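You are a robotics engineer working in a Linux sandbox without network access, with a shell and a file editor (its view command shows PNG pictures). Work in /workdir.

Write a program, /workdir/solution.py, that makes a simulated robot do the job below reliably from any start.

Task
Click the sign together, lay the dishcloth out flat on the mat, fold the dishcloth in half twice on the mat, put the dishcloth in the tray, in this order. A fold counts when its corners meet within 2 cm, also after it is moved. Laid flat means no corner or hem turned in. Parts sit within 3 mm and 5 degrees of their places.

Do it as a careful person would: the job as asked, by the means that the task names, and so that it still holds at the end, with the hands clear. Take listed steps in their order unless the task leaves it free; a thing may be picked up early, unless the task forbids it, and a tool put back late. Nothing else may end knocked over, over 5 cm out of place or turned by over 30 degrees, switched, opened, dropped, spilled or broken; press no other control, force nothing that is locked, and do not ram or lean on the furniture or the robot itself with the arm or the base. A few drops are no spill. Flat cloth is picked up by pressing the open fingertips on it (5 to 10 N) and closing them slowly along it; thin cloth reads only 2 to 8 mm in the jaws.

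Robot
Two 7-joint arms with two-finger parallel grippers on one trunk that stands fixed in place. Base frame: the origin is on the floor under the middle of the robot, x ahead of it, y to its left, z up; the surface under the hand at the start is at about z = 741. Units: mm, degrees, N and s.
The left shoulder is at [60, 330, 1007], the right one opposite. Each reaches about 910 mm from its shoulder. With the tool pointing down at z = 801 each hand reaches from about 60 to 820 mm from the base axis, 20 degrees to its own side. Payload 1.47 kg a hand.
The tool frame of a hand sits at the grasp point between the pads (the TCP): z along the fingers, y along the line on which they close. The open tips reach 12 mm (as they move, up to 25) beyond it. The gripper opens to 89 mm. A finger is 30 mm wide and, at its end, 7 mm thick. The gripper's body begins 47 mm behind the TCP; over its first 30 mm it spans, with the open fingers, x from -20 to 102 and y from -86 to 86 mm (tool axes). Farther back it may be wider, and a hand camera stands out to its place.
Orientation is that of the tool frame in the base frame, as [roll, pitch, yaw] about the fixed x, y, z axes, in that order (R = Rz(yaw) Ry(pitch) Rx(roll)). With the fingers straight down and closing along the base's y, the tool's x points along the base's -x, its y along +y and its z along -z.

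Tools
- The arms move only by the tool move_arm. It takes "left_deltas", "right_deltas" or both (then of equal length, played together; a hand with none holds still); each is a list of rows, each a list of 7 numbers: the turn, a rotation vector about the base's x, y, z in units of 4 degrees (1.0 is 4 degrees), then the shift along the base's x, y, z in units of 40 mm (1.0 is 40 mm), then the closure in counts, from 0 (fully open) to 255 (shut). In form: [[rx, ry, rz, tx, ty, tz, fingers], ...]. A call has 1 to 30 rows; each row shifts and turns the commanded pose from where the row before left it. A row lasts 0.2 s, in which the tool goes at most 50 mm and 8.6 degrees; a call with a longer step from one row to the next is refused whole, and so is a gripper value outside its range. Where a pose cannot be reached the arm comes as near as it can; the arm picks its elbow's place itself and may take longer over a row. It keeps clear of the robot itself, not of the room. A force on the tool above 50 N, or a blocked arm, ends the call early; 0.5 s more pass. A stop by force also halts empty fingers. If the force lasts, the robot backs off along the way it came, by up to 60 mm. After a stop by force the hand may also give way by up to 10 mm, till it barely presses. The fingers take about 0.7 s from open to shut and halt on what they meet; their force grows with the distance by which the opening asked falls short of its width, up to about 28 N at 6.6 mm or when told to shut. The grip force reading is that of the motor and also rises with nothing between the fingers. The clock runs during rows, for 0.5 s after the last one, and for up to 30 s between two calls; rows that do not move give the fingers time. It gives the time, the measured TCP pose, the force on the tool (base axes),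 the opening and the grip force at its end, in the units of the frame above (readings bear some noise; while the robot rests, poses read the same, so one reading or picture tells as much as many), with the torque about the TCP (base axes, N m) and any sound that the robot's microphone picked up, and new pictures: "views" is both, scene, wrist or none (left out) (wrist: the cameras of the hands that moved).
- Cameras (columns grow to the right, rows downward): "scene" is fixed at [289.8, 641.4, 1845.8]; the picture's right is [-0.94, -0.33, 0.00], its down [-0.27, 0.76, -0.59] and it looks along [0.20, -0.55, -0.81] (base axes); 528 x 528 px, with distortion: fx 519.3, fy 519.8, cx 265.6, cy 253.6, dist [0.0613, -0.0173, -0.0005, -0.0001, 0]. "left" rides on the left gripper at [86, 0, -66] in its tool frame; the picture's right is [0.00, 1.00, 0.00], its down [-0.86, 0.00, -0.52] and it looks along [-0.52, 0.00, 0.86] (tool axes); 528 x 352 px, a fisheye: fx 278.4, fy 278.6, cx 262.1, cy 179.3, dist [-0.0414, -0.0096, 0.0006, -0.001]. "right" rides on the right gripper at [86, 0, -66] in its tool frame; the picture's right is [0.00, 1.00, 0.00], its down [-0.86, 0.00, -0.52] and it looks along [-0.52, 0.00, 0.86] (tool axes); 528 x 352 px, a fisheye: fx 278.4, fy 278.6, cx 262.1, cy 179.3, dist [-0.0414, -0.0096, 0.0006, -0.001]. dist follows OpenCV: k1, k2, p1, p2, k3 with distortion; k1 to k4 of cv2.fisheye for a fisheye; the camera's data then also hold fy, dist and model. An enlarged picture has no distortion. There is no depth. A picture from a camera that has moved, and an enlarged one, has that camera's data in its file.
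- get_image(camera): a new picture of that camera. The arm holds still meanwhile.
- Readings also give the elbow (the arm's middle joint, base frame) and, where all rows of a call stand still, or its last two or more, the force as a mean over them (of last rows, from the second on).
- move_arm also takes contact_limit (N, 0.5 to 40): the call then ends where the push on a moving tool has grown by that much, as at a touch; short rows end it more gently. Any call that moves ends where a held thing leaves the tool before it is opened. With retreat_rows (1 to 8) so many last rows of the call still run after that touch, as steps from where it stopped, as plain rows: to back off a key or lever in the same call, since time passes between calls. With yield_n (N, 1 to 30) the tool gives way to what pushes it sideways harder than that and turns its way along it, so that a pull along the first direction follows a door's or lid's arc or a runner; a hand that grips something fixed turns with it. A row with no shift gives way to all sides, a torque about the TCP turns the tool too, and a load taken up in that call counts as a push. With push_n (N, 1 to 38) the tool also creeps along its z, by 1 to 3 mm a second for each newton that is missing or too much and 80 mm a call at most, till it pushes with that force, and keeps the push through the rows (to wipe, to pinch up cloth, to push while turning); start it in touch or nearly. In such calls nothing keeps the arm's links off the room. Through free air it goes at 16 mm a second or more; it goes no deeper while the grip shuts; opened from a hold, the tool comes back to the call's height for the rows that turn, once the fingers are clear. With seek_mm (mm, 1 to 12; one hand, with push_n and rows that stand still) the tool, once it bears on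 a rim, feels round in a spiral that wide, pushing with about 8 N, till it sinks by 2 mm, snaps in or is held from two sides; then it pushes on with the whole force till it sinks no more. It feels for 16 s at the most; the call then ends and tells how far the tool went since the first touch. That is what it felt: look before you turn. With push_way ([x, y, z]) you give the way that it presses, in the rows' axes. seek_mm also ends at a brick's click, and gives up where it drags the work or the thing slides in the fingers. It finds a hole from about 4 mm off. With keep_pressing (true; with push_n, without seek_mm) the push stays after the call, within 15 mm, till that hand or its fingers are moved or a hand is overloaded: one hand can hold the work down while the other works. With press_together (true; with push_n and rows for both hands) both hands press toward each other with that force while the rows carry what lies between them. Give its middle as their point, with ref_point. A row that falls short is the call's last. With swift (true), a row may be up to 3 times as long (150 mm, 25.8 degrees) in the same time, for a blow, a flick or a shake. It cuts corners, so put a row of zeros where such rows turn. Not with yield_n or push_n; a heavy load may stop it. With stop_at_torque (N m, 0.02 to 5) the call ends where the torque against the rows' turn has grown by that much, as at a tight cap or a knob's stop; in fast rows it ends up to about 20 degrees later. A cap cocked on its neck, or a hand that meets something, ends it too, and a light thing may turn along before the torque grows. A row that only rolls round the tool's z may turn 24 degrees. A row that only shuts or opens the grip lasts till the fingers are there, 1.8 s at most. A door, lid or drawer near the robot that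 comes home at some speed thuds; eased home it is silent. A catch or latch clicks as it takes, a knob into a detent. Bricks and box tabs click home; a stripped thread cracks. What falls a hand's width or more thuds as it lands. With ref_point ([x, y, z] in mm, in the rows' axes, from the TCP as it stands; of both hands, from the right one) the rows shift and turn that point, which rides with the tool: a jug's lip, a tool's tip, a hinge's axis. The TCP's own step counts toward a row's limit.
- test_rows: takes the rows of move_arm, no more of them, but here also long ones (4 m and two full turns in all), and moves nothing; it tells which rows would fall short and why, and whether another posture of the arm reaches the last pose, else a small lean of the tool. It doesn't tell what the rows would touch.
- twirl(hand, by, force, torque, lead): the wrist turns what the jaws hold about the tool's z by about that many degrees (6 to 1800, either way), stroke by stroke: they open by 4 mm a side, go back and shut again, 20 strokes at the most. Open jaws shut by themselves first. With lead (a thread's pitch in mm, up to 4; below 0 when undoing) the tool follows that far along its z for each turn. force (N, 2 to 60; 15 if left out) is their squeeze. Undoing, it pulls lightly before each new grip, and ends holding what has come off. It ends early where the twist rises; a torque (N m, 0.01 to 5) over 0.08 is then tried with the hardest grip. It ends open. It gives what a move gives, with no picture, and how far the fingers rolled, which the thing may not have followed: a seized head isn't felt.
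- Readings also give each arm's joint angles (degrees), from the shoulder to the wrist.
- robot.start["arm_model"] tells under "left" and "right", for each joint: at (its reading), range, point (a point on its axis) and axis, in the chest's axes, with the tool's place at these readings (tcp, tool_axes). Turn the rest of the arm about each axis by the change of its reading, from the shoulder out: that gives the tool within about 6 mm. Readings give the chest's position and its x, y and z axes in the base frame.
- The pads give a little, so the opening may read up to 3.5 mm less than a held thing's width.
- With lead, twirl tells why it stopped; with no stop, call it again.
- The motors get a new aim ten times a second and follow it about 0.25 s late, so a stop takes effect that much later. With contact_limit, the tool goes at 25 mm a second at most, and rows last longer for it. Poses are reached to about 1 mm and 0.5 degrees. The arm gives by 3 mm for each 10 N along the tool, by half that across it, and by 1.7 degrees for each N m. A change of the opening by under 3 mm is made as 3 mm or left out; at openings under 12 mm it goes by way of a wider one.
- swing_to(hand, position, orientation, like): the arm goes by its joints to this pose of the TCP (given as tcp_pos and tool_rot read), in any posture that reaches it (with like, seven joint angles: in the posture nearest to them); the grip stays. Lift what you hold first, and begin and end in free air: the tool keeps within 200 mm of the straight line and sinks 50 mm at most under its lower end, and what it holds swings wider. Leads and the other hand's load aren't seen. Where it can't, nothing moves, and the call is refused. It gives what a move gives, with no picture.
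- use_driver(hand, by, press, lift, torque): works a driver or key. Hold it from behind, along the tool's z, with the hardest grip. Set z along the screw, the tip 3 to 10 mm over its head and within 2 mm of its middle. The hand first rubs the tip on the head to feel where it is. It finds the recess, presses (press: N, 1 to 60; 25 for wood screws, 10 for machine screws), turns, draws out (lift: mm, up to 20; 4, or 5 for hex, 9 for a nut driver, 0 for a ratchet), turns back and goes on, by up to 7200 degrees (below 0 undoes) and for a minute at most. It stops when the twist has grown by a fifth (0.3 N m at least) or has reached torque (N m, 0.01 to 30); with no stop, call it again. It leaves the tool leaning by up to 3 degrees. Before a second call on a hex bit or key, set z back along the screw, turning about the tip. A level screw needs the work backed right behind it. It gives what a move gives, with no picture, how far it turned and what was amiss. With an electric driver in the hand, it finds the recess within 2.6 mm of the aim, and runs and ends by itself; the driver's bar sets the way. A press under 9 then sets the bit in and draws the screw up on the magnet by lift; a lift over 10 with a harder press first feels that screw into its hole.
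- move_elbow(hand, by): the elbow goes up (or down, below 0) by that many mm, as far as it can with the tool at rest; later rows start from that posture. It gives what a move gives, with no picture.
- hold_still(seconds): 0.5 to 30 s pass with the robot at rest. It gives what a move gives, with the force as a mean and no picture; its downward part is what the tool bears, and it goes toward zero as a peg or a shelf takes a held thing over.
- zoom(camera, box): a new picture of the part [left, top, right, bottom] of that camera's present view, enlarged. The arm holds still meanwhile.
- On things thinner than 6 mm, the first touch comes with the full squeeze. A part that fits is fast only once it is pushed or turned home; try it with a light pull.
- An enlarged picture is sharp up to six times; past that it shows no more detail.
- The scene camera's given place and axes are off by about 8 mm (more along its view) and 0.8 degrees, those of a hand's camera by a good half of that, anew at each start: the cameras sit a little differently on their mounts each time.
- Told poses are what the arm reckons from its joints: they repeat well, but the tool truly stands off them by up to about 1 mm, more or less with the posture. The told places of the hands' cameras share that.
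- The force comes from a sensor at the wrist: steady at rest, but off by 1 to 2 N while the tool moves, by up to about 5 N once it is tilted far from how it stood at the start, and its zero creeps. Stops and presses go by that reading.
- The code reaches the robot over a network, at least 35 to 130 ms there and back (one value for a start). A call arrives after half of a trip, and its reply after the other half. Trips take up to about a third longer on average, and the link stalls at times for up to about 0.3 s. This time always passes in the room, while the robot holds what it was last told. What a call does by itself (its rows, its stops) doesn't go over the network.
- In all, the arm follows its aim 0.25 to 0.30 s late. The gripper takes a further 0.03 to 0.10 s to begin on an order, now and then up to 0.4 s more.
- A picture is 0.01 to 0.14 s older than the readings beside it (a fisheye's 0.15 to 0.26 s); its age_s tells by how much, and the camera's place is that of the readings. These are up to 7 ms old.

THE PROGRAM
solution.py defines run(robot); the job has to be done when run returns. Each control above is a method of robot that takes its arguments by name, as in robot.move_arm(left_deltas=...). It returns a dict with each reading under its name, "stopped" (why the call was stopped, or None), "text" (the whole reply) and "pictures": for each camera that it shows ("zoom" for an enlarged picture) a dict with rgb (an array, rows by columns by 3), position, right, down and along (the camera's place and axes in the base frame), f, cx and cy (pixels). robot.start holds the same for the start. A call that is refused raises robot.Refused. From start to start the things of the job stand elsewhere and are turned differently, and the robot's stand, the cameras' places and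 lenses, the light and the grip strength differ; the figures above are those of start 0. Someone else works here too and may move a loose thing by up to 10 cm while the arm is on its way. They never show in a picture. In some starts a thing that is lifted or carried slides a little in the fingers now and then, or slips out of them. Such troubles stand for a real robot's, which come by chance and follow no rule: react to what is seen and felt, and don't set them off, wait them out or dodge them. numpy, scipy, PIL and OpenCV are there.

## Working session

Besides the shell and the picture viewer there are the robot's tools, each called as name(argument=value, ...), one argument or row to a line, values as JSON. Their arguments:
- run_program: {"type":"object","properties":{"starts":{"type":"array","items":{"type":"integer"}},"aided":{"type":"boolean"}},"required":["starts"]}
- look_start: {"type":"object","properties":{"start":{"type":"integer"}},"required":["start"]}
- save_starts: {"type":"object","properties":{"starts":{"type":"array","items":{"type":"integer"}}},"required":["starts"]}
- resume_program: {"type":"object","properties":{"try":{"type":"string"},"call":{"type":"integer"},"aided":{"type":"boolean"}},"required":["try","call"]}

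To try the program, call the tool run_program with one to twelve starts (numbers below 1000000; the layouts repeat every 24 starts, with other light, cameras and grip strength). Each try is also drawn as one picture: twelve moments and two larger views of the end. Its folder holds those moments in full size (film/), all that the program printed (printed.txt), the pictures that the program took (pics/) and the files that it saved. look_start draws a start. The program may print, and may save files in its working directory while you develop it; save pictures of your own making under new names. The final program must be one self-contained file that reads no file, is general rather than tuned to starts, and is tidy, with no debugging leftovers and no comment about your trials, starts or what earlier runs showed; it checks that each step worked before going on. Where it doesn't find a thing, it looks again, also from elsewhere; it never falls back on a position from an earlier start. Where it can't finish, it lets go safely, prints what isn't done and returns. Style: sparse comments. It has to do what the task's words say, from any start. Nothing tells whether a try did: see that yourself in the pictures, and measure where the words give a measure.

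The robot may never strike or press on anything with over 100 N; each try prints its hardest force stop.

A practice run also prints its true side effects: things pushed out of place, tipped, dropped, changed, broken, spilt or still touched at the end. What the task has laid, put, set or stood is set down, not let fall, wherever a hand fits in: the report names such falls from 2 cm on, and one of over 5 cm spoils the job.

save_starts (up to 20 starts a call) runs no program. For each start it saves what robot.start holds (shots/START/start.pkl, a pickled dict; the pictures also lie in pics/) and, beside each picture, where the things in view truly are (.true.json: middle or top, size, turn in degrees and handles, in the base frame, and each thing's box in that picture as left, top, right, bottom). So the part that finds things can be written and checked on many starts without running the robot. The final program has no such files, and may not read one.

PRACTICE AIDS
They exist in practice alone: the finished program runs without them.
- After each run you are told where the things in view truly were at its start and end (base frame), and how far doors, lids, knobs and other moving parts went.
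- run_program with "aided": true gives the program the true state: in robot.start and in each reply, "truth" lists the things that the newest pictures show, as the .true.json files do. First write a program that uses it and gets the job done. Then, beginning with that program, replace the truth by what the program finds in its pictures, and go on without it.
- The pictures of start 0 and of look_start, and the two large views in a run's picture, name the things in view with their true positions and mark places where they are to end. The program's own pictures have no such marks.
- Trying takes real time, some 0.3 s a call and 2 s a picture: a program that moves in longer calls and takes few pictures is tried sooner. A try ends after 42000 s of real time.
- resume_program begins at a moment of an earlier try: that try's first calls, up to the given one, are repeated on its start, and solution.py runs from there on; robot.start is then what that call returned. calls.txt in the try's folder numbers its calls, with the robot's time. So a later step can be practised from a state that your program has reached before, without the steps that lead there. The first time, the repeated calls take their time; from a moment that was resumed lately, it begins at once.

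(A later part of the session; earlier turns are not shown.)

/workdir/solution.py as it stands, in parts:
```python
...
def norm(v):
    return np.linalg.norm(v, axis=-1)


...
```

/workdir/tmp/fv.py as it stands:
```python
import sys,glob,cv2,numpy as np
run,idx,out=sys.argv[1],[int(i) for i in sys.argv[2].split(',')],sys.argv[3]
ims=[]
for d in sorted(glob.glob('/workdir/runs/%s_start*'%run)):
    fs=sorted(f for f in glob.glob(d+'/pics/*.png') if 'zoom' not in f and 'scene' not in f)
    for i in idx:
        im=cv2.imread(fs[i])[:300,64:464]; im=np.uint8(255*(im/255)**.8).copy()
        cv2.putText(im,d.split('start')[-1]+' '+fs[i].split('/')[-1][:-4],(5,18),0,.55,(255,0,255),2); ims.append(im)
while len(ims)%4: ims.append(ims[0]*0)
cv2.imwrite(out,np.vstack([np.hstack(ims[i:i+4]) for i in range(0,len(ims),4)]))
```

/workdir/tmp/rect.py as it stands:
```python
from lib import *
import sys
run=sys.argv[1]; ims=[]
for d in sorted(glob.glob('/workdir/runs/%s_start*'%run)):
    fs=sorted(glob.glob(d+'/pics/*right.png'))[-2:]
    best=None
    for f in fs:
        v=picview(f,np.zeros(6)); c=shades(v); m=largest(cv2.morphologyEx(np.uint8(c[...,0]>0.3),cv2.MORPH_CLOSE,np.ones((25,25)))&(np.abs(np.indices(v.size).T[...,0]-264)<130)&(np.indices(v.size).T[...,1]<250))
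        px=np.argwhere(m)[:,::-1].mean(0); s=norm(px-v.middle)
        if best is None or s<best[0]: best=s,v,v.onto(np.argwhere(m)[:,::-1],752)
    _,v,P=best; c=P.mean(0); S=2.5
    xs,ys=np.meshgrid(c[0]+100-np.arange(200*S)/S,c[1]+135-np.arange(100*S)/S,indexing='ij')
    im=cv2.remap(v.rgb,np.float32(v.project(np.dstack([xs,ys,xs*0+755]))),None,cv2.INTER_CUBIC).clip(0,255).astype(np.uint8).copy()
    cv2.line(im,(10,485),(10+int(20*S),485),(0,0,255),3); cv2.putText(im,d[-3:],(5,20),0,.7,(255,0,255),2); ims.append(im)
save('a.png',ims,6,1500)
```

run_program(
  starts=[333,334,335,336,337,338,339,340,341,342,343,344],
)

```text
start 333: the program ran to its end; ended at 856 s after 516 calls; force stops 0; side effects: none; picture: runs/226_start333/film.png
truly, at the start (base frame, mm): card frame middle [787.0, -276.0, 768.0], turned 92.0 degrees; offer card middle [685.0, 183.0, 778.0], turned -116.0 degrees; header clip middle [790.0, 311.0, 755.0], turned -82.0 degrees; sign post middle [626.0, -139.0, 749.0], turned 47.0 degrees; sign post middle [629.0, -279.0, 749.0], turned -42.0 degrees; dishcloth middle [414.0, 388.0, 740.0], its own corners [[208.0, 456.0, 683.0], [266.0, 192.0, 741.0], [646.0, 324.0, 741.0], [550.0, 588.0, 741.0]], 100% lying open; mat top [440.0, -50.0, 741.0], turned -90.0 degrees; show tray top [554.0, -489.0, 744.0], turned -91.0 degrees; card block middle [683.0, 184.0, 750.0], turned -116.0 degrees; sign foot middle [665.0, 50.0, 752.0], turned -90.0 degrees; tray middle [554.0, -489.0, 771.0], turned -91.0 degrees
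truly, at the end (base frame, mm): card frame middle [665.0, 50.0, 842.0], turned 90.0 degrees; offer card middle [664.0, 50.0, 860.0], turned 90.0 degrees; header clip middle [663.0, 50.0, 895.0], turned -90.0 degrees; sign post middle [665.0, 18.0, 790.0], turned -95.0 degrees; sign post middle [665.0, 82.0, 790.0], turned -157.0 degrees; dishcloth middle [483.0, -486.0, 750.0], its own corners [[536.0, -384.0, 755.0], [533.0, -385.0, 751.0], [537.0, -382.0, 751.0], [541.0, -387.0, 745.0]], 27% lying open; mat top [440.0, -50.0, 741.0], turned -90.0 degrees; show tray top [554.0, -489.0, 744.0], turned -91.0 degrees; tray middle [554.0, -489.0, 771.0], turned -91.0 degrees
Trying again: the post was not gripped.
Done.

start 334: the program ran to its end; ended at 851 s after 531 calls; force stops 0; side effects: none; picture: runs/226_start334/film.png
truly, at the start (base frame, mm): card frame middle [702.0, -204.0, 768.0], turned -170.0 degrees; offer card middle [639.0, 301.0, 778.0], turned -62.0 degrees; header clip middle [679.0, 409.0, 755.0], turned 107.0 degrees; sign post middle [761.0, -99.0, 749.0], turned -139.0 degrees; sign post middle [645.0, -81.0, 749.0], turned -127.0 degrees; dishcloth middle [405.0, 338.0, 739.0], its own corners [[227.0, 515.0, 731.0], [223.0, 237.0, 686.0], [576.0, 168.0, 742.0], [620.0, 446.0, 741.0]], 100% lying open; mat top [440.0, 0.0, 741.0], turned -90.0 degrees; show tray top [540.0, -423.0, 744.0], turned -98.0 degrees; tray middle [540.0, -423.0, 771.0], turned -98.0 degrees
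truly, at the end (base frame, mm): card frame middle [665.0, 100.0, 842.0], turned -90.0 degrees; offer card middle [665.0, 100.0, 860.0], turned -90.0 degrees; header clip middle [665.0, 100.0, 895.0], turned 91.0 degrees; sign post middle [665.0, 132.0, 790.0], turned -149.0 degrees; sign post middle [665.0, 68.0, 790.0], turned -148.0 degrees; dishcloth middle [467.0, -411.0, 750.0], its own corners [[526.0, -312.0, 757.0], [521.0, -313.0, 755.0], [527.0, -311.0, 755.0], [530.0, -315.0, 748.0]], 26% lying open; mat top [440.0, 0.0, 741.0], turned -90.0 degrees; show tray top [540.0, -423.0, 744.0], turned -98.0 degrees; tray middle [540.0, -423.0, 771.0], turned -98.0 degrees
Done.

start 335: the program ran to its end; ended at 1159 s after 716 calls; force stops 0; side effects: none; picture: runs/226_start335/film.png
truly, at the start (base frame, mm): card frame middle [769.0, -265.0, 768.0], turned -172.0 degrees; offer card middle [757.0, 193.0, 778.0], turned -61.0 degrees; header clip middle [639.0, 404.0, 755.0], turned -21.0 degrees; sign post middle [698.0, -104.0, 749.0], turned 169.0 degrees; sign post middle [768.0, 85.0, 749.0], turned 62.0 degrees; dishcloth middle [460.0, 263.0, 740.0], its own corners [[267.0, 393.0, 703.0], [269.0, 112.0, 731.0], [666.0, 141.0, 741.0], [634.0, 399.0, 772.0]], 100% lying open; mat top [490.0, -50.0, 741.0], turned -90.0 degrees; show tray top [537.0, -486.0, 744.0], turned -103.0 degrees; tray middle [537.0, -486.0, 771.0], turned -103.0 degrees; card block middle [756.0, 192.0, 750.0], turned -61.0 degrees; sign foot middle [715.0, 50.0, 752.0], turned -90.0 degrees
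truly, at the end (base frame, mm): card frame middle [714.0, 49.0, 842.0], turned 90.0 degrees; offer card middle [714.0, 50.0, 860.0], turned -90.0 degrees; header clip middle [713.0, 49.0, 895.0], turned -90.0 degrees; sign post middle [715.0, 82.0, 790.0], turned -150.0 degrees; sign post middle [715.0, 18.0, 790.0], turned -81.0 degrees; dishcloth middle [464.0, -468.0, 750.0], its own corners [[530.0, -375.0, 755.0], [527.0, -376.0, 753.0], [535.0, -375.0, 753.0], [536.0, -380.0, 745.0]], 27% lying open; mat top [490.0, -50.0, 741.0], turned -90.0 degrees; show tray top [537.0, -486.0, 744.0], turned -103.0 degrees; tray middle [537.0, -486.0, 771.0], turned -103.0 degrees
Trying again: the left arm was stopped: stopped (left hand): the held thing left the tool; the commanded pose is now the measured one.
Trying again: the post slipped out of the fingers.
Trying again: the right arm was stopped: stopped (right hand): the held thing left the tool; the commanded pose is now the measured one.
Trying again: the frame slipped out of the fingers.
Done.

start 336: the program ran to its end; ended at 959 s after 605 calls; force stops 0; side effects: none; picture: runs/226_start336/film.png
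truly, at the start (base frame, mm): card frame middle [678.0, -317.0, 769.0], turned -164.0 degrees; offer card middle [693.0, 149.0, 778.0], turned -87.0 degrees; header clip middle [689.0, 272.0, 755.0], turned 82.0 degrees; sign post middle [685.0, -209.0, 749.0], turned 176.0 degrees; sign post middle [670.0, -111.0, 749.0], turned 98.0 degrees; dishcloth middle [458.0, 253.0, 739.0], its own corners [[316.0, 462.0, 741.0], [273.0, 199.0, 674.0], [592.0, 52.0, 742.0], [691.0, 315.0, 741.0]], 100% lying open; mat top [490.0, -100.0, 741.0], turned -90.0 degrees; show tray top [545.0, -543.0, 744.0], turned -80.0 degrees; tray middle [545.0, -543.0, 771.0], turned -80.0 degrees
truly, at the end (base frame, mm): card frame middle [715.0, -1.0, 842.0], turned -90.0 degrees; offer card middle [715.0, 0.0, 860.0], turned -90.0 degrees; header clip middle [714.0, 0.0, 895.0], turned 90.0 degrees; sign post middle [715.0, 32.0, 790.0], turned -147.0 degrees; sign post middle [715.0, -32.0, 790.0], turned -158.0 degrees; dishcloth middle [571.0, -538.0, 749.0], its own corners [[608.0, -433.0, 762.0], [603.0, -430.0, 754.0], [603.0, -426.0, 753.0], [606.0, -429.0, 748.0]], 27% lying open; mat top [490.0, -100.0, 741.0], turned -90.0 degrees; show tray top [545.0, -543.0, 744.0], turned -80.0 degrees; tray middle [545.0, -543.0, 771.0], turned -80.0 degrees
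Trying again: the foot has been moved.
Done.

start 337: the program ran to its end; ended at 1005 s after 613 calls; force stops 0; side effects: none; picture: runs/226_start337/film.png
truly, at the start (base frame, mm): card frame middle [697.0, -111.0, 769.0], turned 155.0 degrees; offer card middle [720.0, 269.0, 778.0], turned -76.0 degrees; header clip middle [720.0, 394.0, 755.0], turned -136.0 degrees; sign post middle [685.0, 221.0, 750.0], turned -93.0 degrees; sign post middle [765.0, 160.0, 749.0], turned -97.0 degrees; dishcloth middle [477.0, 346.0, 741.0], its own corners [[274.0, 496.0, 736.0], [271.0, 214.0, 738.0], [672.0, 204.0, 741.0], [676.0, 479.0, 741.0]], 100% lying open; mat top [490.0, 0.0, 741.0], turned -90.0 degrees; show tray top [533.0, -393.0, 744.0], turned -91.0 degrees; card block middle [718.0, 269.0, 750.0], turned -76.0 degrees; sign foot middle [715.0, 100.0, 752.0], turned -90.0 degrees
truly, at the end (base frame, mm): card frame middle [715.0, 100.0, 842.0], turned 90.0 degrees; offer card middle [716.0, 101.0, 860.0], turned -90.0 degrees; header clip middle [716.0, 99.0, 895.0], turned 90.0 degrees; sign post middle [715.0, 68.0, 790.0], turned -155.0 degrees; sign post middle [715.0, 132.0, 790.0], turned 159.0 degrees; dishcloth middle [475.0, -394.0, 749.0], its own corners [[529.0, -294.0, 756.0], [529.0, -293.0, 748.0], [534.0, -293.0, 746.0], [537.0, -297.0, 745.0]], 27% lying open; mat top [490.0, 0.0, 741.0], turned -90.0 degrees; show tray top [533.0, -393.0, 744.0], turned -91.0 degrees; tray middle [533.0, -393.0, 771.0], turned -91.0 degrees
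Done.

start 338: the program ran to its end; ended at 1014 s after 614 calls; force stops 0; side effects: none; picture: runs/226_start338/film.png
truly, at the start (base frame, mm): card frame middle [746.0, -218.0, 768.0], turned 42.0 degrees; offer card middle [724.0, 163.0, 778.0], turned -62.0 degrees; header clip middle [749.0, 254.0, 755.0], turned -138.0 degrees; sign post middle [667.0, -189.0, 749.0], turned -68.0 degrees; dishcloth middle [449.0, 237.0, 739.0], its own corners [[273.0, 397.0, 711.0], [276.0, 119.0, 690.0], [634.0, 90.0, 742.0], [655.0, 361.0, 741.0]], 95% lying open; mat top [490.0, -100.0, 741.0], turned -90.0 degrees; show tray top [610.0, -449.0, 744.0], turned -94.0 degrees; card block middle [723.0, 162.0, 750.0], turned -62.0 degrees; tray middle [610.0, -449.0, 771.0], turned -94.0 degrees; sign foot middle [715.0, 0.0, 752.0], turned -90.0 degrees
truly, at the end (base frame, mm): card frame middle [715.0, 0.0, 842.0], turned 90.0 degrees; offer card middle [715.0, 1.0, 860.0], turned -90.0 degrees; header clip middle [716.0, 0.0, 895.0], turned 90.0 degrees; sign post middle [715.0, -32.0, 790.0], turned -14.0 degrees; sign post middle [715.0, 32.0, 790.0], turned -90.0 degrees; dishcloth middle [535.0, -446.0, 751.0], its own corners [[585.0, -344.0, 754.0], [583.0, -345.0, 751.0], [588.0, -341.0, 750.0], [588.0, -345.0, 745.0]], 26% lying open; mat top [490.0, -100.0, 741.0], turned -90.0 degrees; show tray top [610.0, -449.0, 744.0], turned -94.0 degrees; tray middle [610.0, -449.0, 771.0], turned -94.0 degrees
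Done.

start 339: the program ran to its end; ended at 1120 s after 659 calls; force stops 0; side effects: none; picture: runs/226_start339/film.png
truly, at the start (base frame, mm): card frame middle [620.0, -316.0, 769.0], turned -156.0 degrees; offer card middle [679.0, 106.0, 778.0], turned -88.0 degrees; header clip middle [637.0, 122.0, 755.0], turned -90.0 degrees; sign post middle [657.0, -143.0, 749.0], turned 165.0 degrees; sign post middle [663.0, -226.0, 749.0], turned -94.0 degrees; dishcloth middle [408.0, 213.0, 740.0], its own corners [[218.0, 345.0, 702.0], [217.0, 64.0, 725.0], [614.0, 87.0, 741.0], [593.0, 368.0, 741.0]], 100% lying open; mat top [440.0, -150.0, 741.0], turned -90.0 degrees; show tray top [544.0, -545.0, 744.0], turned -101.0 degrees; sign foot middle [665.0, -50.0, 752.0], turned -90.0 degrees; card block middle [677.0, 106.0, 750.0], turned -88.0 degrees; tray middle [544.0, -545.0, 771.0], turned -101.0 degrees; leaflet middle [838.0, -18.0, 873.0], turned -98.0 degrees
truly, at the end (base frame, mm): card frame middle [665.0, -51.0, 842.0], turned -90.0 degrees; offer card middle [665.0, -50.0, 860.0], turned -90.0 degrees; header clip middle [666.0, -51.0, 895.0], turned -90.0 degrees; sign post middle [665.0, -82.0, 790.0], turned -145.0 degrees; sign post middle [665.0, -18.0, 790.0], turned -157.0 degrees; dishcloth middle [469.0, -537.0, 751.0], its own corners [[543.0, -442.0, 755.0], [532.0, -432.0, 754.0], [528.0, -444.0, 747.0], [530.0, -452.0, 745.0]], 26% lying open; mat top [440.0, -150.0, 741.0], turned -90.0 degrees; show tray top [544.0, -545.0, 744.0], turned -101.0 degrees; tray middle [544.0, -545.0, 771.0], turned -101.0 degrees
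Trying again: the foot has been moved.
Trying again: not all layers of the cloth were taken.
Done.

start 340: the program ran to its end; ended at 833 s after 508 calls; force stops 0; side effects: none; picture: runs/226_start340/film.png
truly, at the start (base frame, mm): card frame middle [619.0, -209.0, 769.0], turned 18.0 degrees; offer card middle [644.0, 78.0, 778.0], turned -92.0 degrees; header clip middle [706.0, 148.0, 755.0], turned 96.0 degrees; sign post middle [659.0, -328.0, 749.0], turned 115.0 degrees; sign post middle [742.0, -320.0, 749.0], turned -153.0 degrees; dishcloth middle [402.0, 270.0, 739.0], its own corners [[249.0, 472.0, 741.0], [223.0, 204.0, 671.0], [547.0, 77.0, 742.0], [631.0, 345.0, 741.0]], 100% lying open; mat top [440.0, -150.0, 741.0], turned -90.0 degrees; show tray top [490.0, -585.0, 744.0], turned -92.0 degrees
truly, at the end (base frame, mm): card frame middle [665.0, -50.0, 842.0], turned 90.0 degrees; offer card middle [665.0, -50.0, 860.0], turned -90.0 degrees; header clip middle [666.0, -49.0, 895.0], turned 90.0 degrees; sign post middle [665.0, -18.0, 790.0], turned -150.0 degrees; sign post middle [665.0, -82.0, 790.0], turned -138.0 degrees; dishcloth middle [425.0, -583.0, 750.0], its own corners [[486.0, -487.0, 753.0], [482.0, -484.0, 748.0], [483.0, -485.0, 747.0], [485.0, -486.0, 745.0]], 26% lying open; mat top [440.0, -150.0, 741.0], turned -90.0 degrees; show tray top [490.0, -585.0, 744.0], turned -92.0 degrees; tray middle [490.0, -585.0, 771.0], turned -92.0 degrees
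Trying again: the post has been moved.
Done.

start 341: the program ran to its end; ended at 853 s after 528 calls; force stops 0; side effects: none; picture: runs/226_start341/film.png
truly, at the start (base frame, mm): card frame middle [683.0, -55.0, 768.0], turned -178.0 degrees; offer card middle [697.0, 162.0, 778.0], turned -103.0 degrees; header clip middle [634.0, 251.0, 755.0], turned 95.0 degrees; sign post middle [738.0, -223.0, 749.0], turned 125.0 degrees; sign post middle [677.0, -166.0, 749.0], turned -86.0 degrees; dishcloth middle [400.0, 307.0, 739.0], its own corners [[221.0, 406.0, 675.0], [227.0, 132.0, 738.0], [622.0, 213.0, 741.0], [561.0, 488.0, 741.0]], 100% lying open; mat top [440.0, -50.0, 741.0], turned -90.0 degrees; show tray top [524.0, -487.0, 744.0], turned -81.0 degrees; tray middle [524.0, -487.0, 771.0], turned -81.0 degrees; sign foot middle [665.0, 50.0, 752.0], turned -90.0 degrees; card block middle [696.0, 162.0, 750.0], turned -103.0 degrees; leaflet middle [855.0, 56.0, 873.0], turned -92.0 degrees
truly, at the end (base frame, mm): card frame middle [664.0, 49.0, 842.0], turned -89.0 degrees; offer card middle [665.0, 50.0, 860.0], turned 91.0 degrees; header clip middle [666.0, 50.0, 895.0], turned 90.0 degrees; sign post middle [665.0, 18.0, 790.0], turned -169.0 degrees; sign post middle [664.0, 82.0, 790.0], turned -147.0 degrees; dishcloth middle [514.0, -489.0, 750.0], its own corners [[546.0, -382.0, 759.0], [544.0, -380.0, 749.0], [550.0, -377.0, 748.0], [552.0, -380.0, 745.0]], 26% lying open; mat top [440.0, -50.0, 741.0], turned -90.0 degrees; show tray top [524.0, -487.0, 744.0], turned -81.0 degrees; tray middle [524.0, -487.0, 771.0], turned -81.0 degrees
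Done.

start 342: the program ran to its end; ended at 972 s after 570 calls; force stops 0; side effects: none; picture: runs/226_start342/film.png
truly, at the start (base frame, mm): card frame middle [730.0, -184.0, 768.0], turned 11.0 degrees; offer card middle [705.0, 273.0, 778.0], turned -88.0 degrees; header clip middle [632.0, 271.0, 755.0], turned 58.0 degrees; sign post middle [732.0, 163.0, 749.0], turned -108.0 degrees; sign post middle [698.0, 32.0, 749.0], turned -12.0 degrees; dishcloth middle [421.0, 375.0, 740.0], its own corners [[241.0, 553.0, 741.0], [213.0, 275.0, 709.0], [593.0, 205.0, 742.0], [638.0, 483.0, 741.0]], 100% lying open; mat top [440.0, 50.0, 741.0], turned -90.0 degrees; show tray top [476.0, -394.0, 744.0], turned -90.0 degrees; card block middle [703.0, 273.0, 750.0], turned -88.0 degrees
truly, at the end (base frame, mm): card frame middle [665.0, 151.0, 842.0], turned 90.0 degrees; offer card middle [666.0, 152.0, 860.0], turned -90.0 degrees; header clip middle [666.0, 152.0, 895.0], turned -90.0 degrees; sign post middle [665.0, 182.0, 790.0], turned 160.0 degrees; sign post middle [665.0, 118.0, 790.0], turned 93.0 degrees; dishcloth middle [443.0, -395.0, 749.0], its own corners [[495.0, -295.0, 755.0], [494.0, -293.0, 748.0], [499.0, -292.0, 747.0], [500.0, -294.0, 745.0]], 27% lying open; mat top [440.0, 50.0, 741.0], turned -90.0 degrees; show tray top [476.0, -394.0, 744.0], turned -90.0 degrees; tray middle [476.0, -394.0, 771.0], turned -90.0 degrees
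Trying again: the left hand did not arrive: stopped in row 3 (left hand): the held thing left the tool; the commanded pose is now the measured one.
Trying again: the post slipped out of the fingers.
Done.

start 343: the program ran to its end; ended at 897 s after 537 calls; force stops 0; side effects: none; picture: runs/226_start343/film.png
truly, at the start (base frame, mm): card frame middle [712.0, -244.0, 768.0], turned 175.0 degrees; offer card middle [581.0, 219.0, 778.0], turned -60.0 degrees; header clip middle [592.0, 334.0, 755.0], turned -137.0 degrees; sign post middle [651.0, -147.0, 749.0], turned -98.0 degrees; sign post middle [597.0, -94.0, 749.0], turned 95.0 degrees; dishcloth middle [361.0, 337.0, 739.0], its own corners [[212.0, 542.0, 741.0], [173.0, 276.0, 679.0], [502.0, 141.0, 742.0], [592.0, 407.0, 741.0]], 100% lying open; mat top [390.0, -50.0, 741.0], turned -90.0 degrees; show tray top [499.0, -434.0, 744.0], turned -95.0 degrees; card block middle [579.0, 218.0, 750.0], turned -60.0 degrees; sign foot middle [615.0, 50.0, 752.0], turned -90.0 degrees
truly, at the end (base frame, mm): card frame middle [615.0, 49.0, 842.0], turned 90.0 degrees; offer card middle [615.0, 49.0, 860.0], turned -90.0 degrees; header clip middle [615.0, 50.0, 895.0], turned 90.0 degrees; sign post middle [615.0, 17.0, 790.0], turned -150.0 degrees; sign post middle [615.0, 81.0, 790.0], turned -150.0 degrees; dishcloth middle [427.0, -428.0, 750.0], its own corners [[482.0, -327.0, 755.0], [479.0, -329.0, 751.0], [488.0, -326.0, 751.0], [490.0, -332.0, 745.0]], 27% lying open; mat top [390.0, -50.0, 741.0], turned -90.0 degrees; show tray top [499.0, -434.0, 744.0], turned -95.0 degrees; tray middle [499.0, -434.0, 771.0], turned -95.0 degrees
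Done.

start 344: the program ran to its end; ended at 955 s after 583 calls; force stops 0; side effects: none; picture: runs/226_start344/film.png
truly, at the start (base frame, mm): card frame middle [684.0, -127.0, 768.0], turned -114.0 degrees; offer card middle [679.0, 257.0, 778.0], turned -88.0 degrees; header clip middle [702.0, 403.0, 755.0], turned 6.0 degrees; sign post middle [610.0, 261.0, 749.0], turned -27.0 degrees; sign post middle [803.0, -183.0, 749.0], turned 130.0 degrees; dishcloth middle [409.0, 314.0, 740.0], its own corners [[273.0, 526.0, 741.0], [222.0, 265.0, 677.0], [545.0, 121.0, 742.0], [633.0, 347.0, 741.0]], 97% lying open; mat top [440.0, 0.0, 741.0], turned -90.0 degrees; show tray top [522.0, -421.0, 744.0], turned -87.0 degrees; tray middle [522.0, -421.0, 771.0], turned -87.0 degrees; card block middle [677.0, 256.0, 750.0], turned -88.0 degrees; sign foot middle [665.0, 100.0, 752.0], turned -90.0 degrees; stock carton middle [870.0, -520.0, 795.0], turned -90.0 degrees
truly, at the end (base frame, mm): card frame middle [665.0, 100.0, 842.0], turned -90.0 degrees; offer card middle [665.0, 101.0, 860.0], turned -90.0 degrees; header clip middle [665.0, 100.0, 895.0], turned -90.0 degrees; sign post middle [665.0, 132.0, 790.0], turned 158.0 degrees; sign post middle [665.0, 68.0, 790.0], turned -92.0 degrees; dishcloth middle [460.0, -423.0, 750.0], its own corners [[515.0, -324.0, 758.0], [509.0, -320.0, 748.0], [511.0, -318.0, 747.0], [513.0, -322.0, 745.0]], 27% lying open; mat top [440.0, 0.0, 741.0], turned -90.0 degrees; show tray top [522.0, -421.0, 744.0], turned -87.0 degrees; tray middle [522.0, -421.0, 771.0], turned -87.0 degrees
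Trying again: the post has been moved.
Done.
```

```bash
cd /workdir; cat > tmp/own226.py <<'E'
import numpy as np, itertools
C={333:[[536.0, -384.0, 755.0], [533.0, -385.0, 751.0], [537.0, -382.0, 751.0], [541.0, -387.0, 745.0]],
334:[[526.0, -312.0, 757.0], [521.0, -313.0, 755.0], [527.0, -311.0, 755.0], [530.0, -315.0, 748.0]],
335:[[530.0, -375.0, 755.0], [527.0, -376.0, 753.0], [535.0, -375.0, 753.0], [536.0, -380.0, 745.0]],
336:[[608.0, -433.0, 762.0], [603.0, -430.0, 754.0], [603.0, -426.0, 753.0], [606.0, -429.0, 748.0]],
337:[[529.0, -294.0, 756.0], [529.0, -293.0, 748.0], [534.0, -293.0, 746.0], [537.0, -297.0, 745.0]],
338:[[585.0, -344.0, 754.0], [583.0, -345.0, 751.0], [588.0, -341.0, 750.0], [588.0, -345.0, 745.0]],
339:[[543.0, -442.0, 755.0], [532.0, -432.0, 754.0], [528.0, -444.0, 747.0], [530.0, -452.0, 745.0]],
340:[[486.0, -487.0, 753.0], [482.0, -484.0, 748.0], [483.0, -485.0, 747.0], [485.0, -486.0, 745.0]],
341:[[546.0, -382.0, 759.0], [544.0, -380.0, 749.0], [550.0, -377.0, 748.0], [552.0, -380.0, 745.0]],
342:[[495.0, -295.0, 755.0], [494.0, -293.0, 748.0], [499.0, -292.0, 747.0], [500.0, -294.0, 745.0]],
343:[[482.0, -327.0, 755.0], [479.0, -329.0, 751.0], [488.0, -326.0, 751.0], [490.0, -332.0, 745.0]],
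344:[[515.0, -324.0, 758.0], [509.0, -320.0, 748.0], [511.0, -318.0, 747.0], [513.0, -322.0, 745.0]]}
for k,c in C.items():
    c=np.array(c); print(k, round(max(np.linalg.norm(a-b) for a,b in itertools.combinations(c,2)),1), round(max(np.linalg.norm((a-b)[:2]) for a,b in itertools.combinations(c,2)),1))
E
python3 tmp/own226.py; cd tmp; python3 rect.py 226; cd ..; python3 tmp/fv.py 226 -3 tmp/b.png; python3 tmp/fv.py 226 -15 tmp/c.png; grep -l "slipped out" runs/{213,222,223,226}_start*/printed.txt; cmp solution.py tmp/final_213.py && echo same
```

```text
333 11.6 8.2
334 11.6 9.2
335 12.7 9.8
336 14.7 8.6
337 13.9 8.9
338 9.5 6.4
339 22.0 20.1
340 8.1 5.0
341 15.4 8.0
342 11.2 6.1
343 13.7 11.4
344 13.3 7.2
runs/213_start304/printed.txt
runs/213_start306/printed.txt
runs/222_start311/printed.txt
runs/222_start315/printed.txt
runs/223_start326/printed.txt
runs/223_start332/printed.txt
runs/226_start335/printed.txt
runs/226_start342/printed.txt
same
```

View /workdir/tmp/a.png

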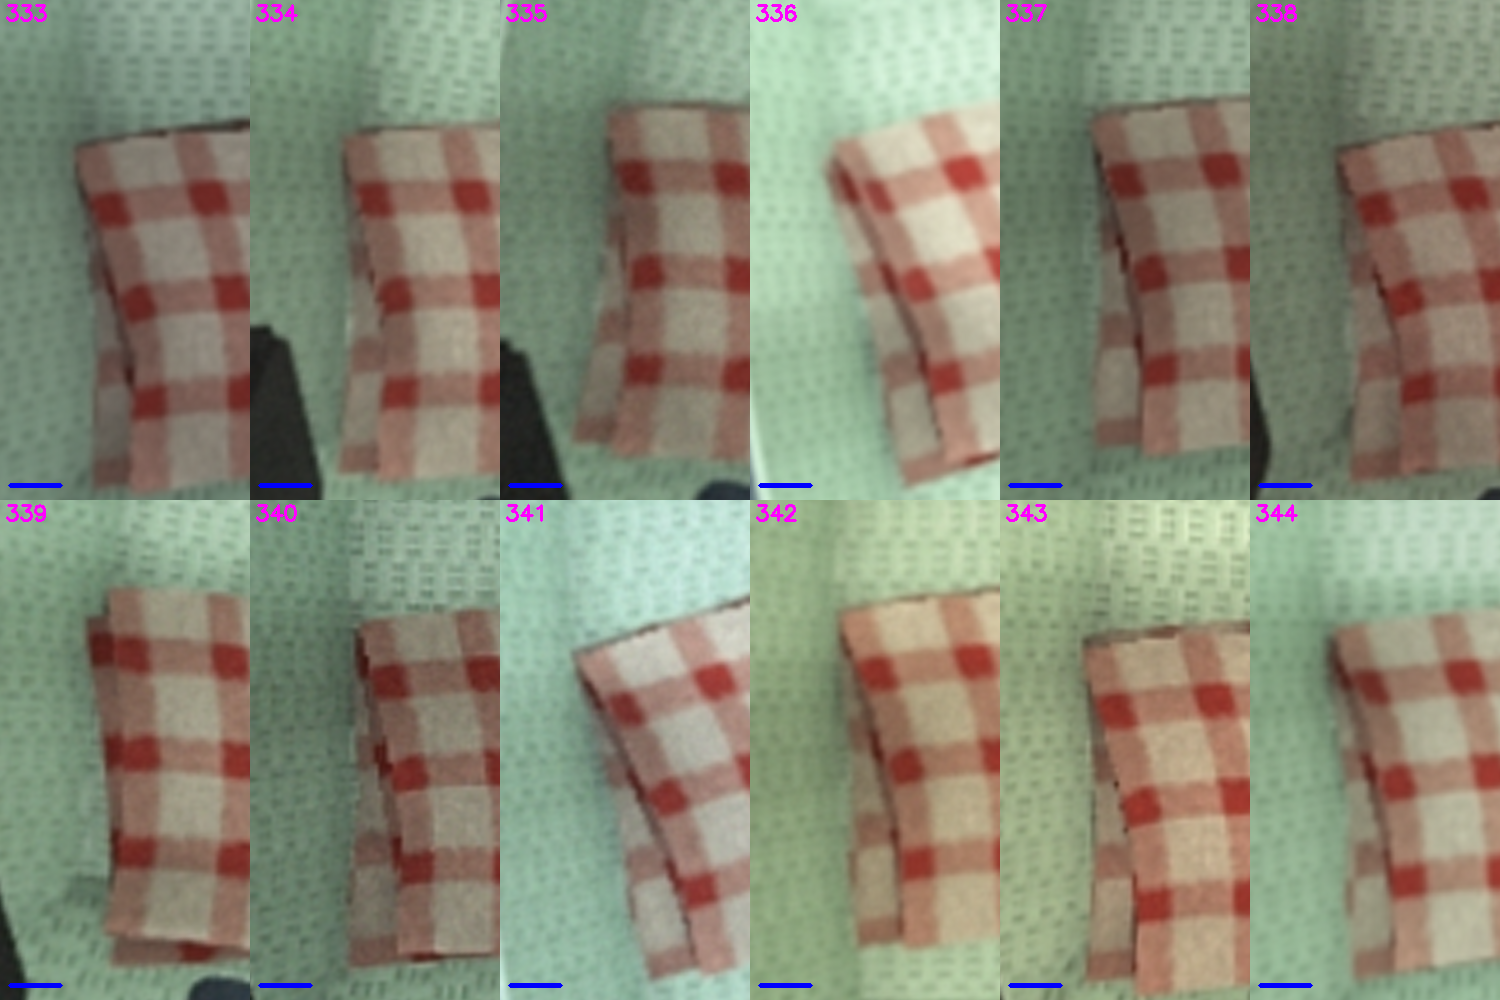

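View /workdir/tmp/b.png

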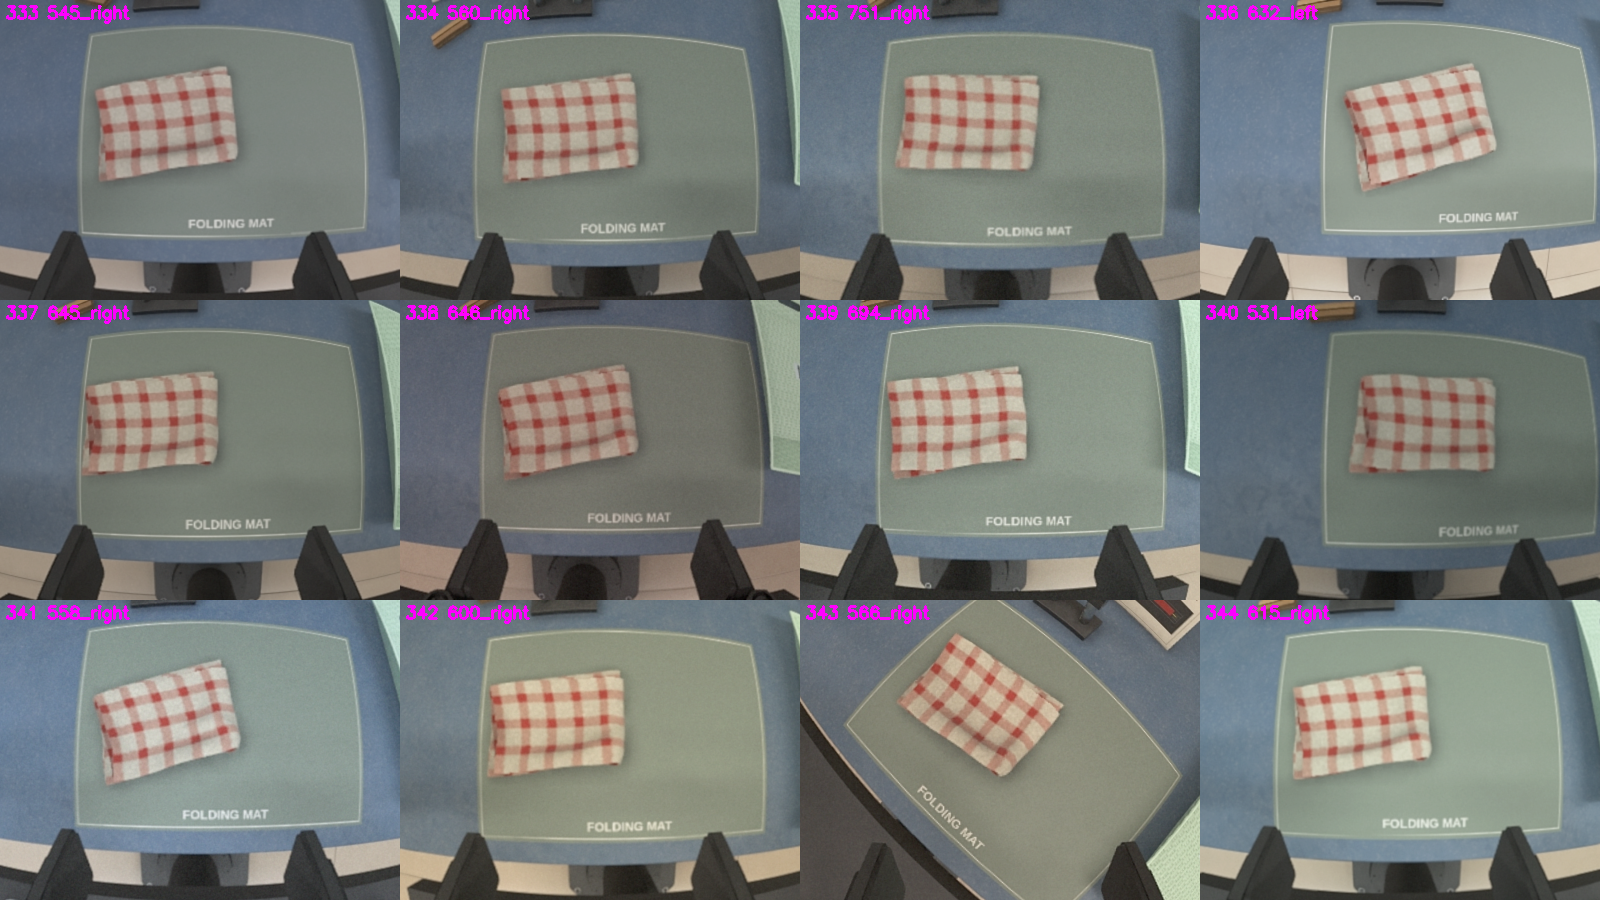

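View /workdir/tmp/c.png

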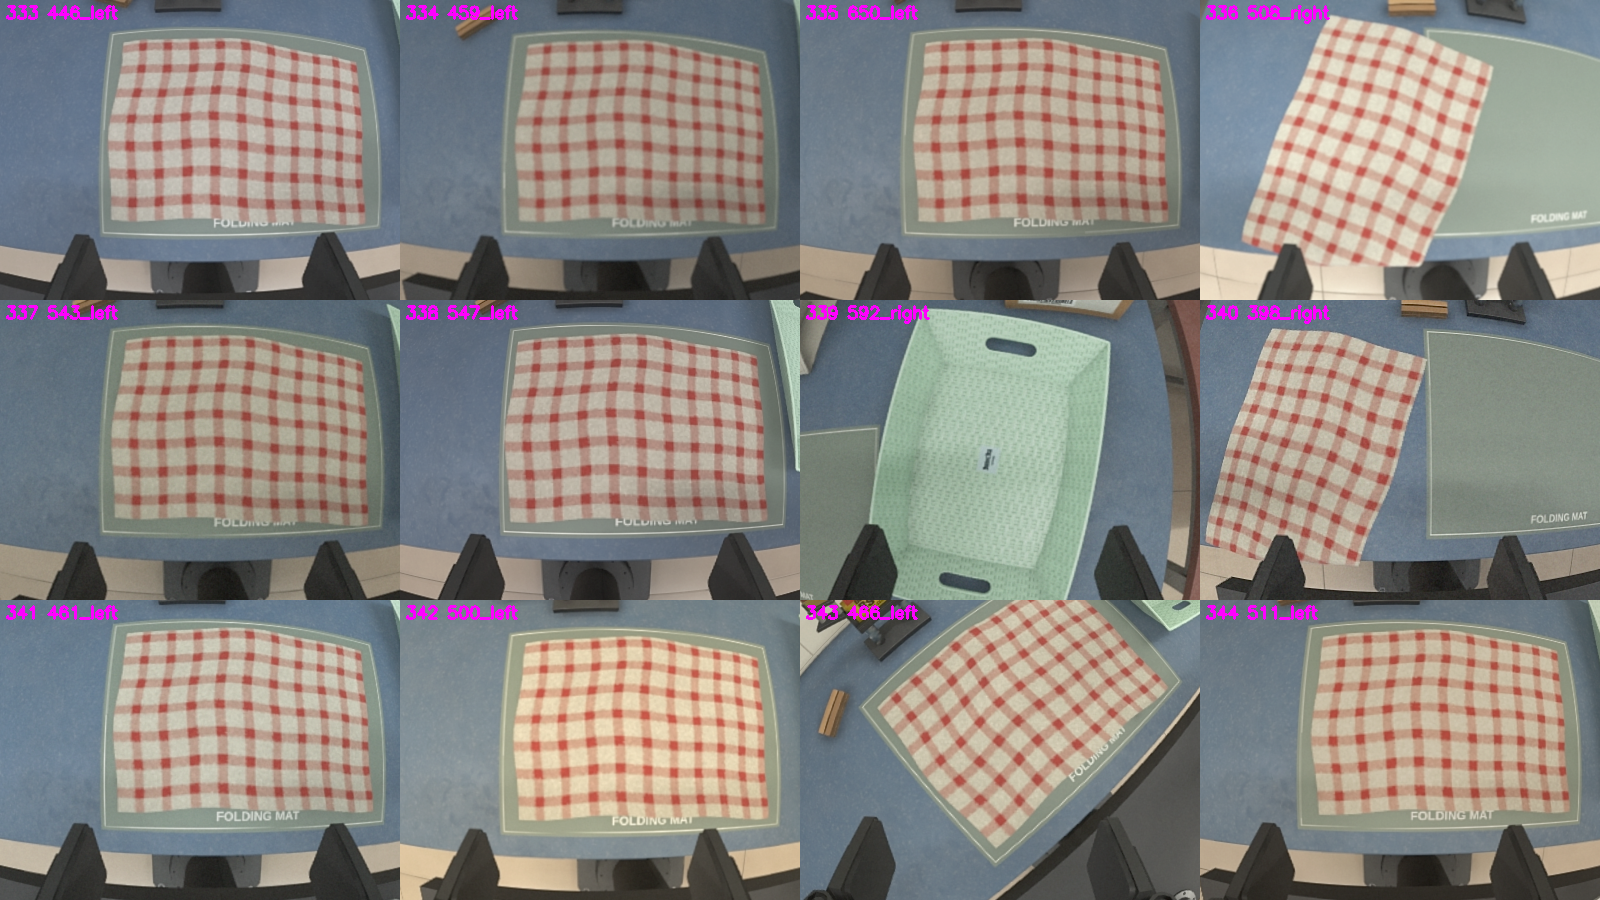

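```bash
cd /workdir; python3 - <<'E'
import glob,cv2,numpy as np
rows=[]
for d,idx in (('226_start336',range(-14,-10)),('226_start340',range(-14,-10)),('222_start316',range(-14,-10)),('226_start339',range(-22,-18)),('222_start314',range(-19,-15))):
    fs=sorted(glob.glob('runs/%s/pics/*.png'%d)); r=[]
    for i in idx:
        im=cv2.resize(cv2.imread(fs[i]),(330,220)); cv2.putText(im,d[-3:]+' '+fs[i].split('/')[-1][:-4],(4,16),0,.55,(255,0,255),2); r.append(im)
    rows.append(np.hstack(r))
cv2.imwrite('tmp/d.png',np.vstack(rows))
E
```

```text
(no output)
```

View /workdir/tmp/d.png

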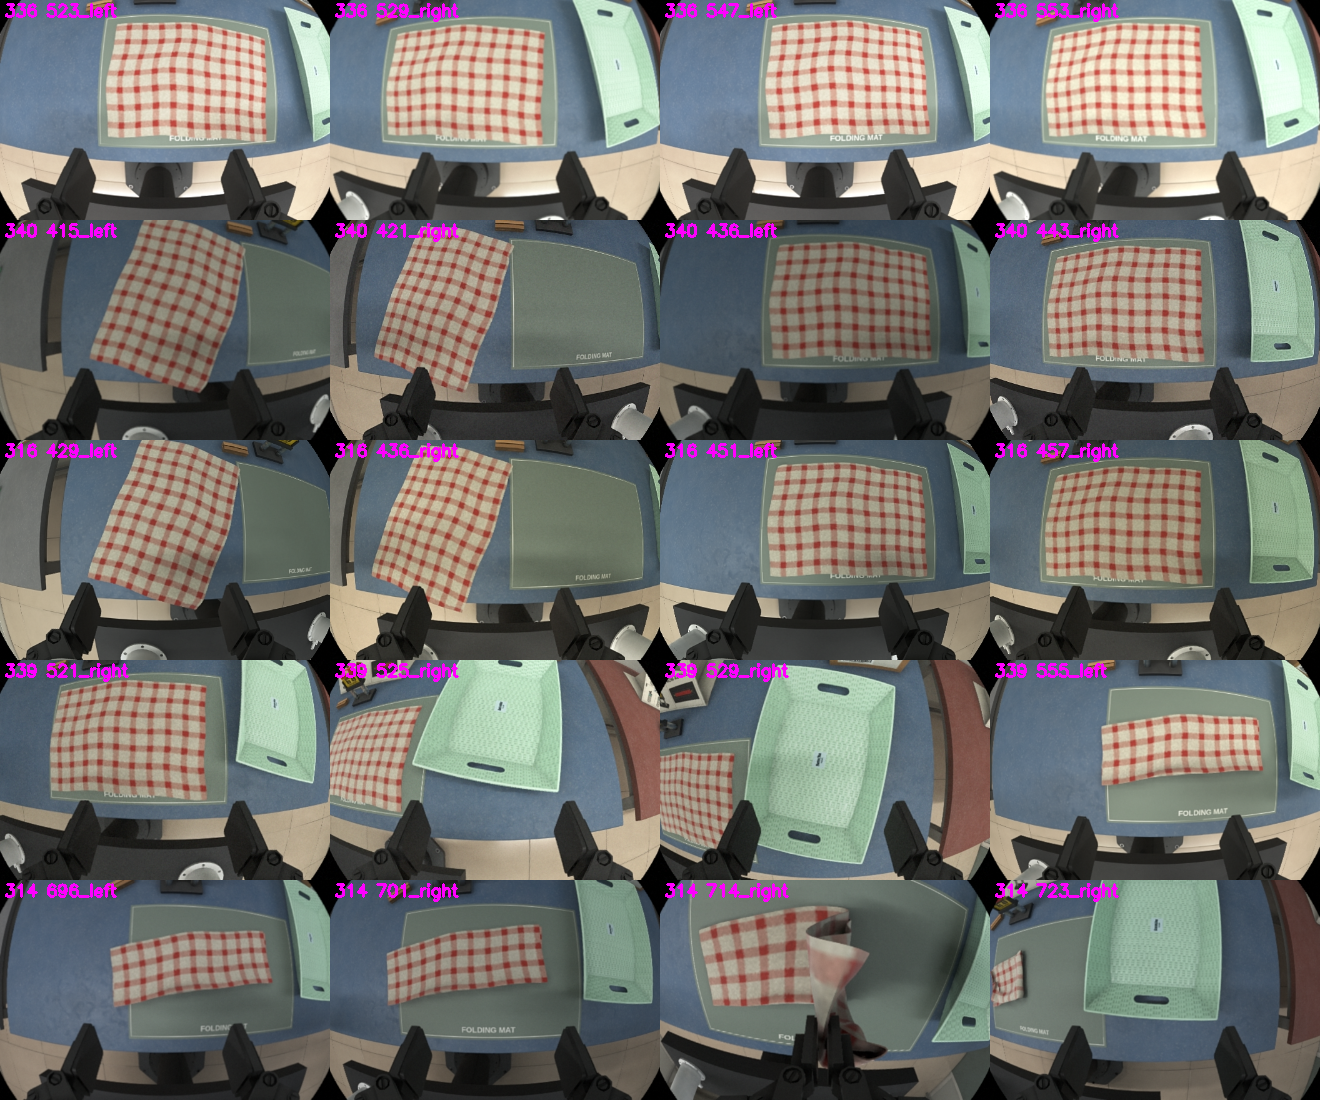

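```bash
cd /workdir; python3 - <<'E'
import glob,cv2,numpy as np
fs=sorted(glob.glob('runs/222_start314/pics/*.png')); r=[]
for i in (-23,-22,-14,-13):
    im=cv2.resize(cv2.imread(fs[i]),(396,264)); cv2.putText(im,fs[i].split('/')[-1][:-4],(4,16),0,.55,(255,0,255),2); r.append(im)
cv2.imwrite('tmp/d.png',np.hstack(r))
E
cmp solution.py tmp/final_213.py && python3 -m py_compile solution.py && echo ok
```

```text
ok
```

View /workdir/tmp/d.png

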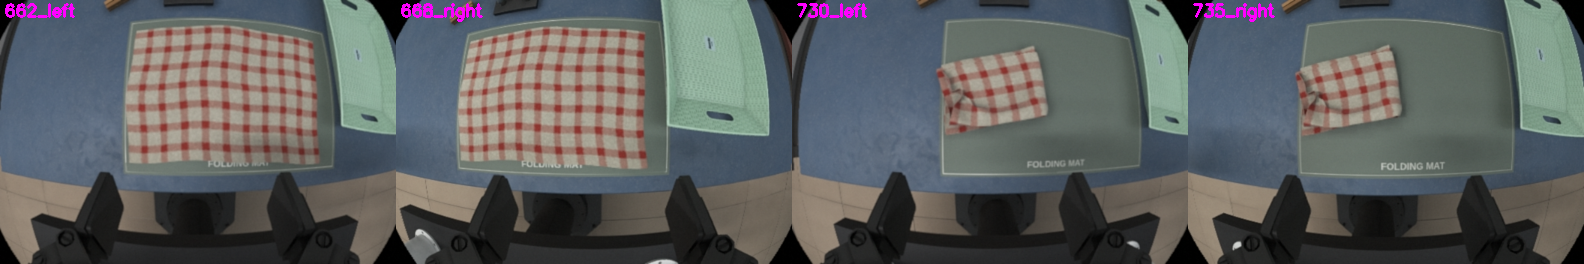

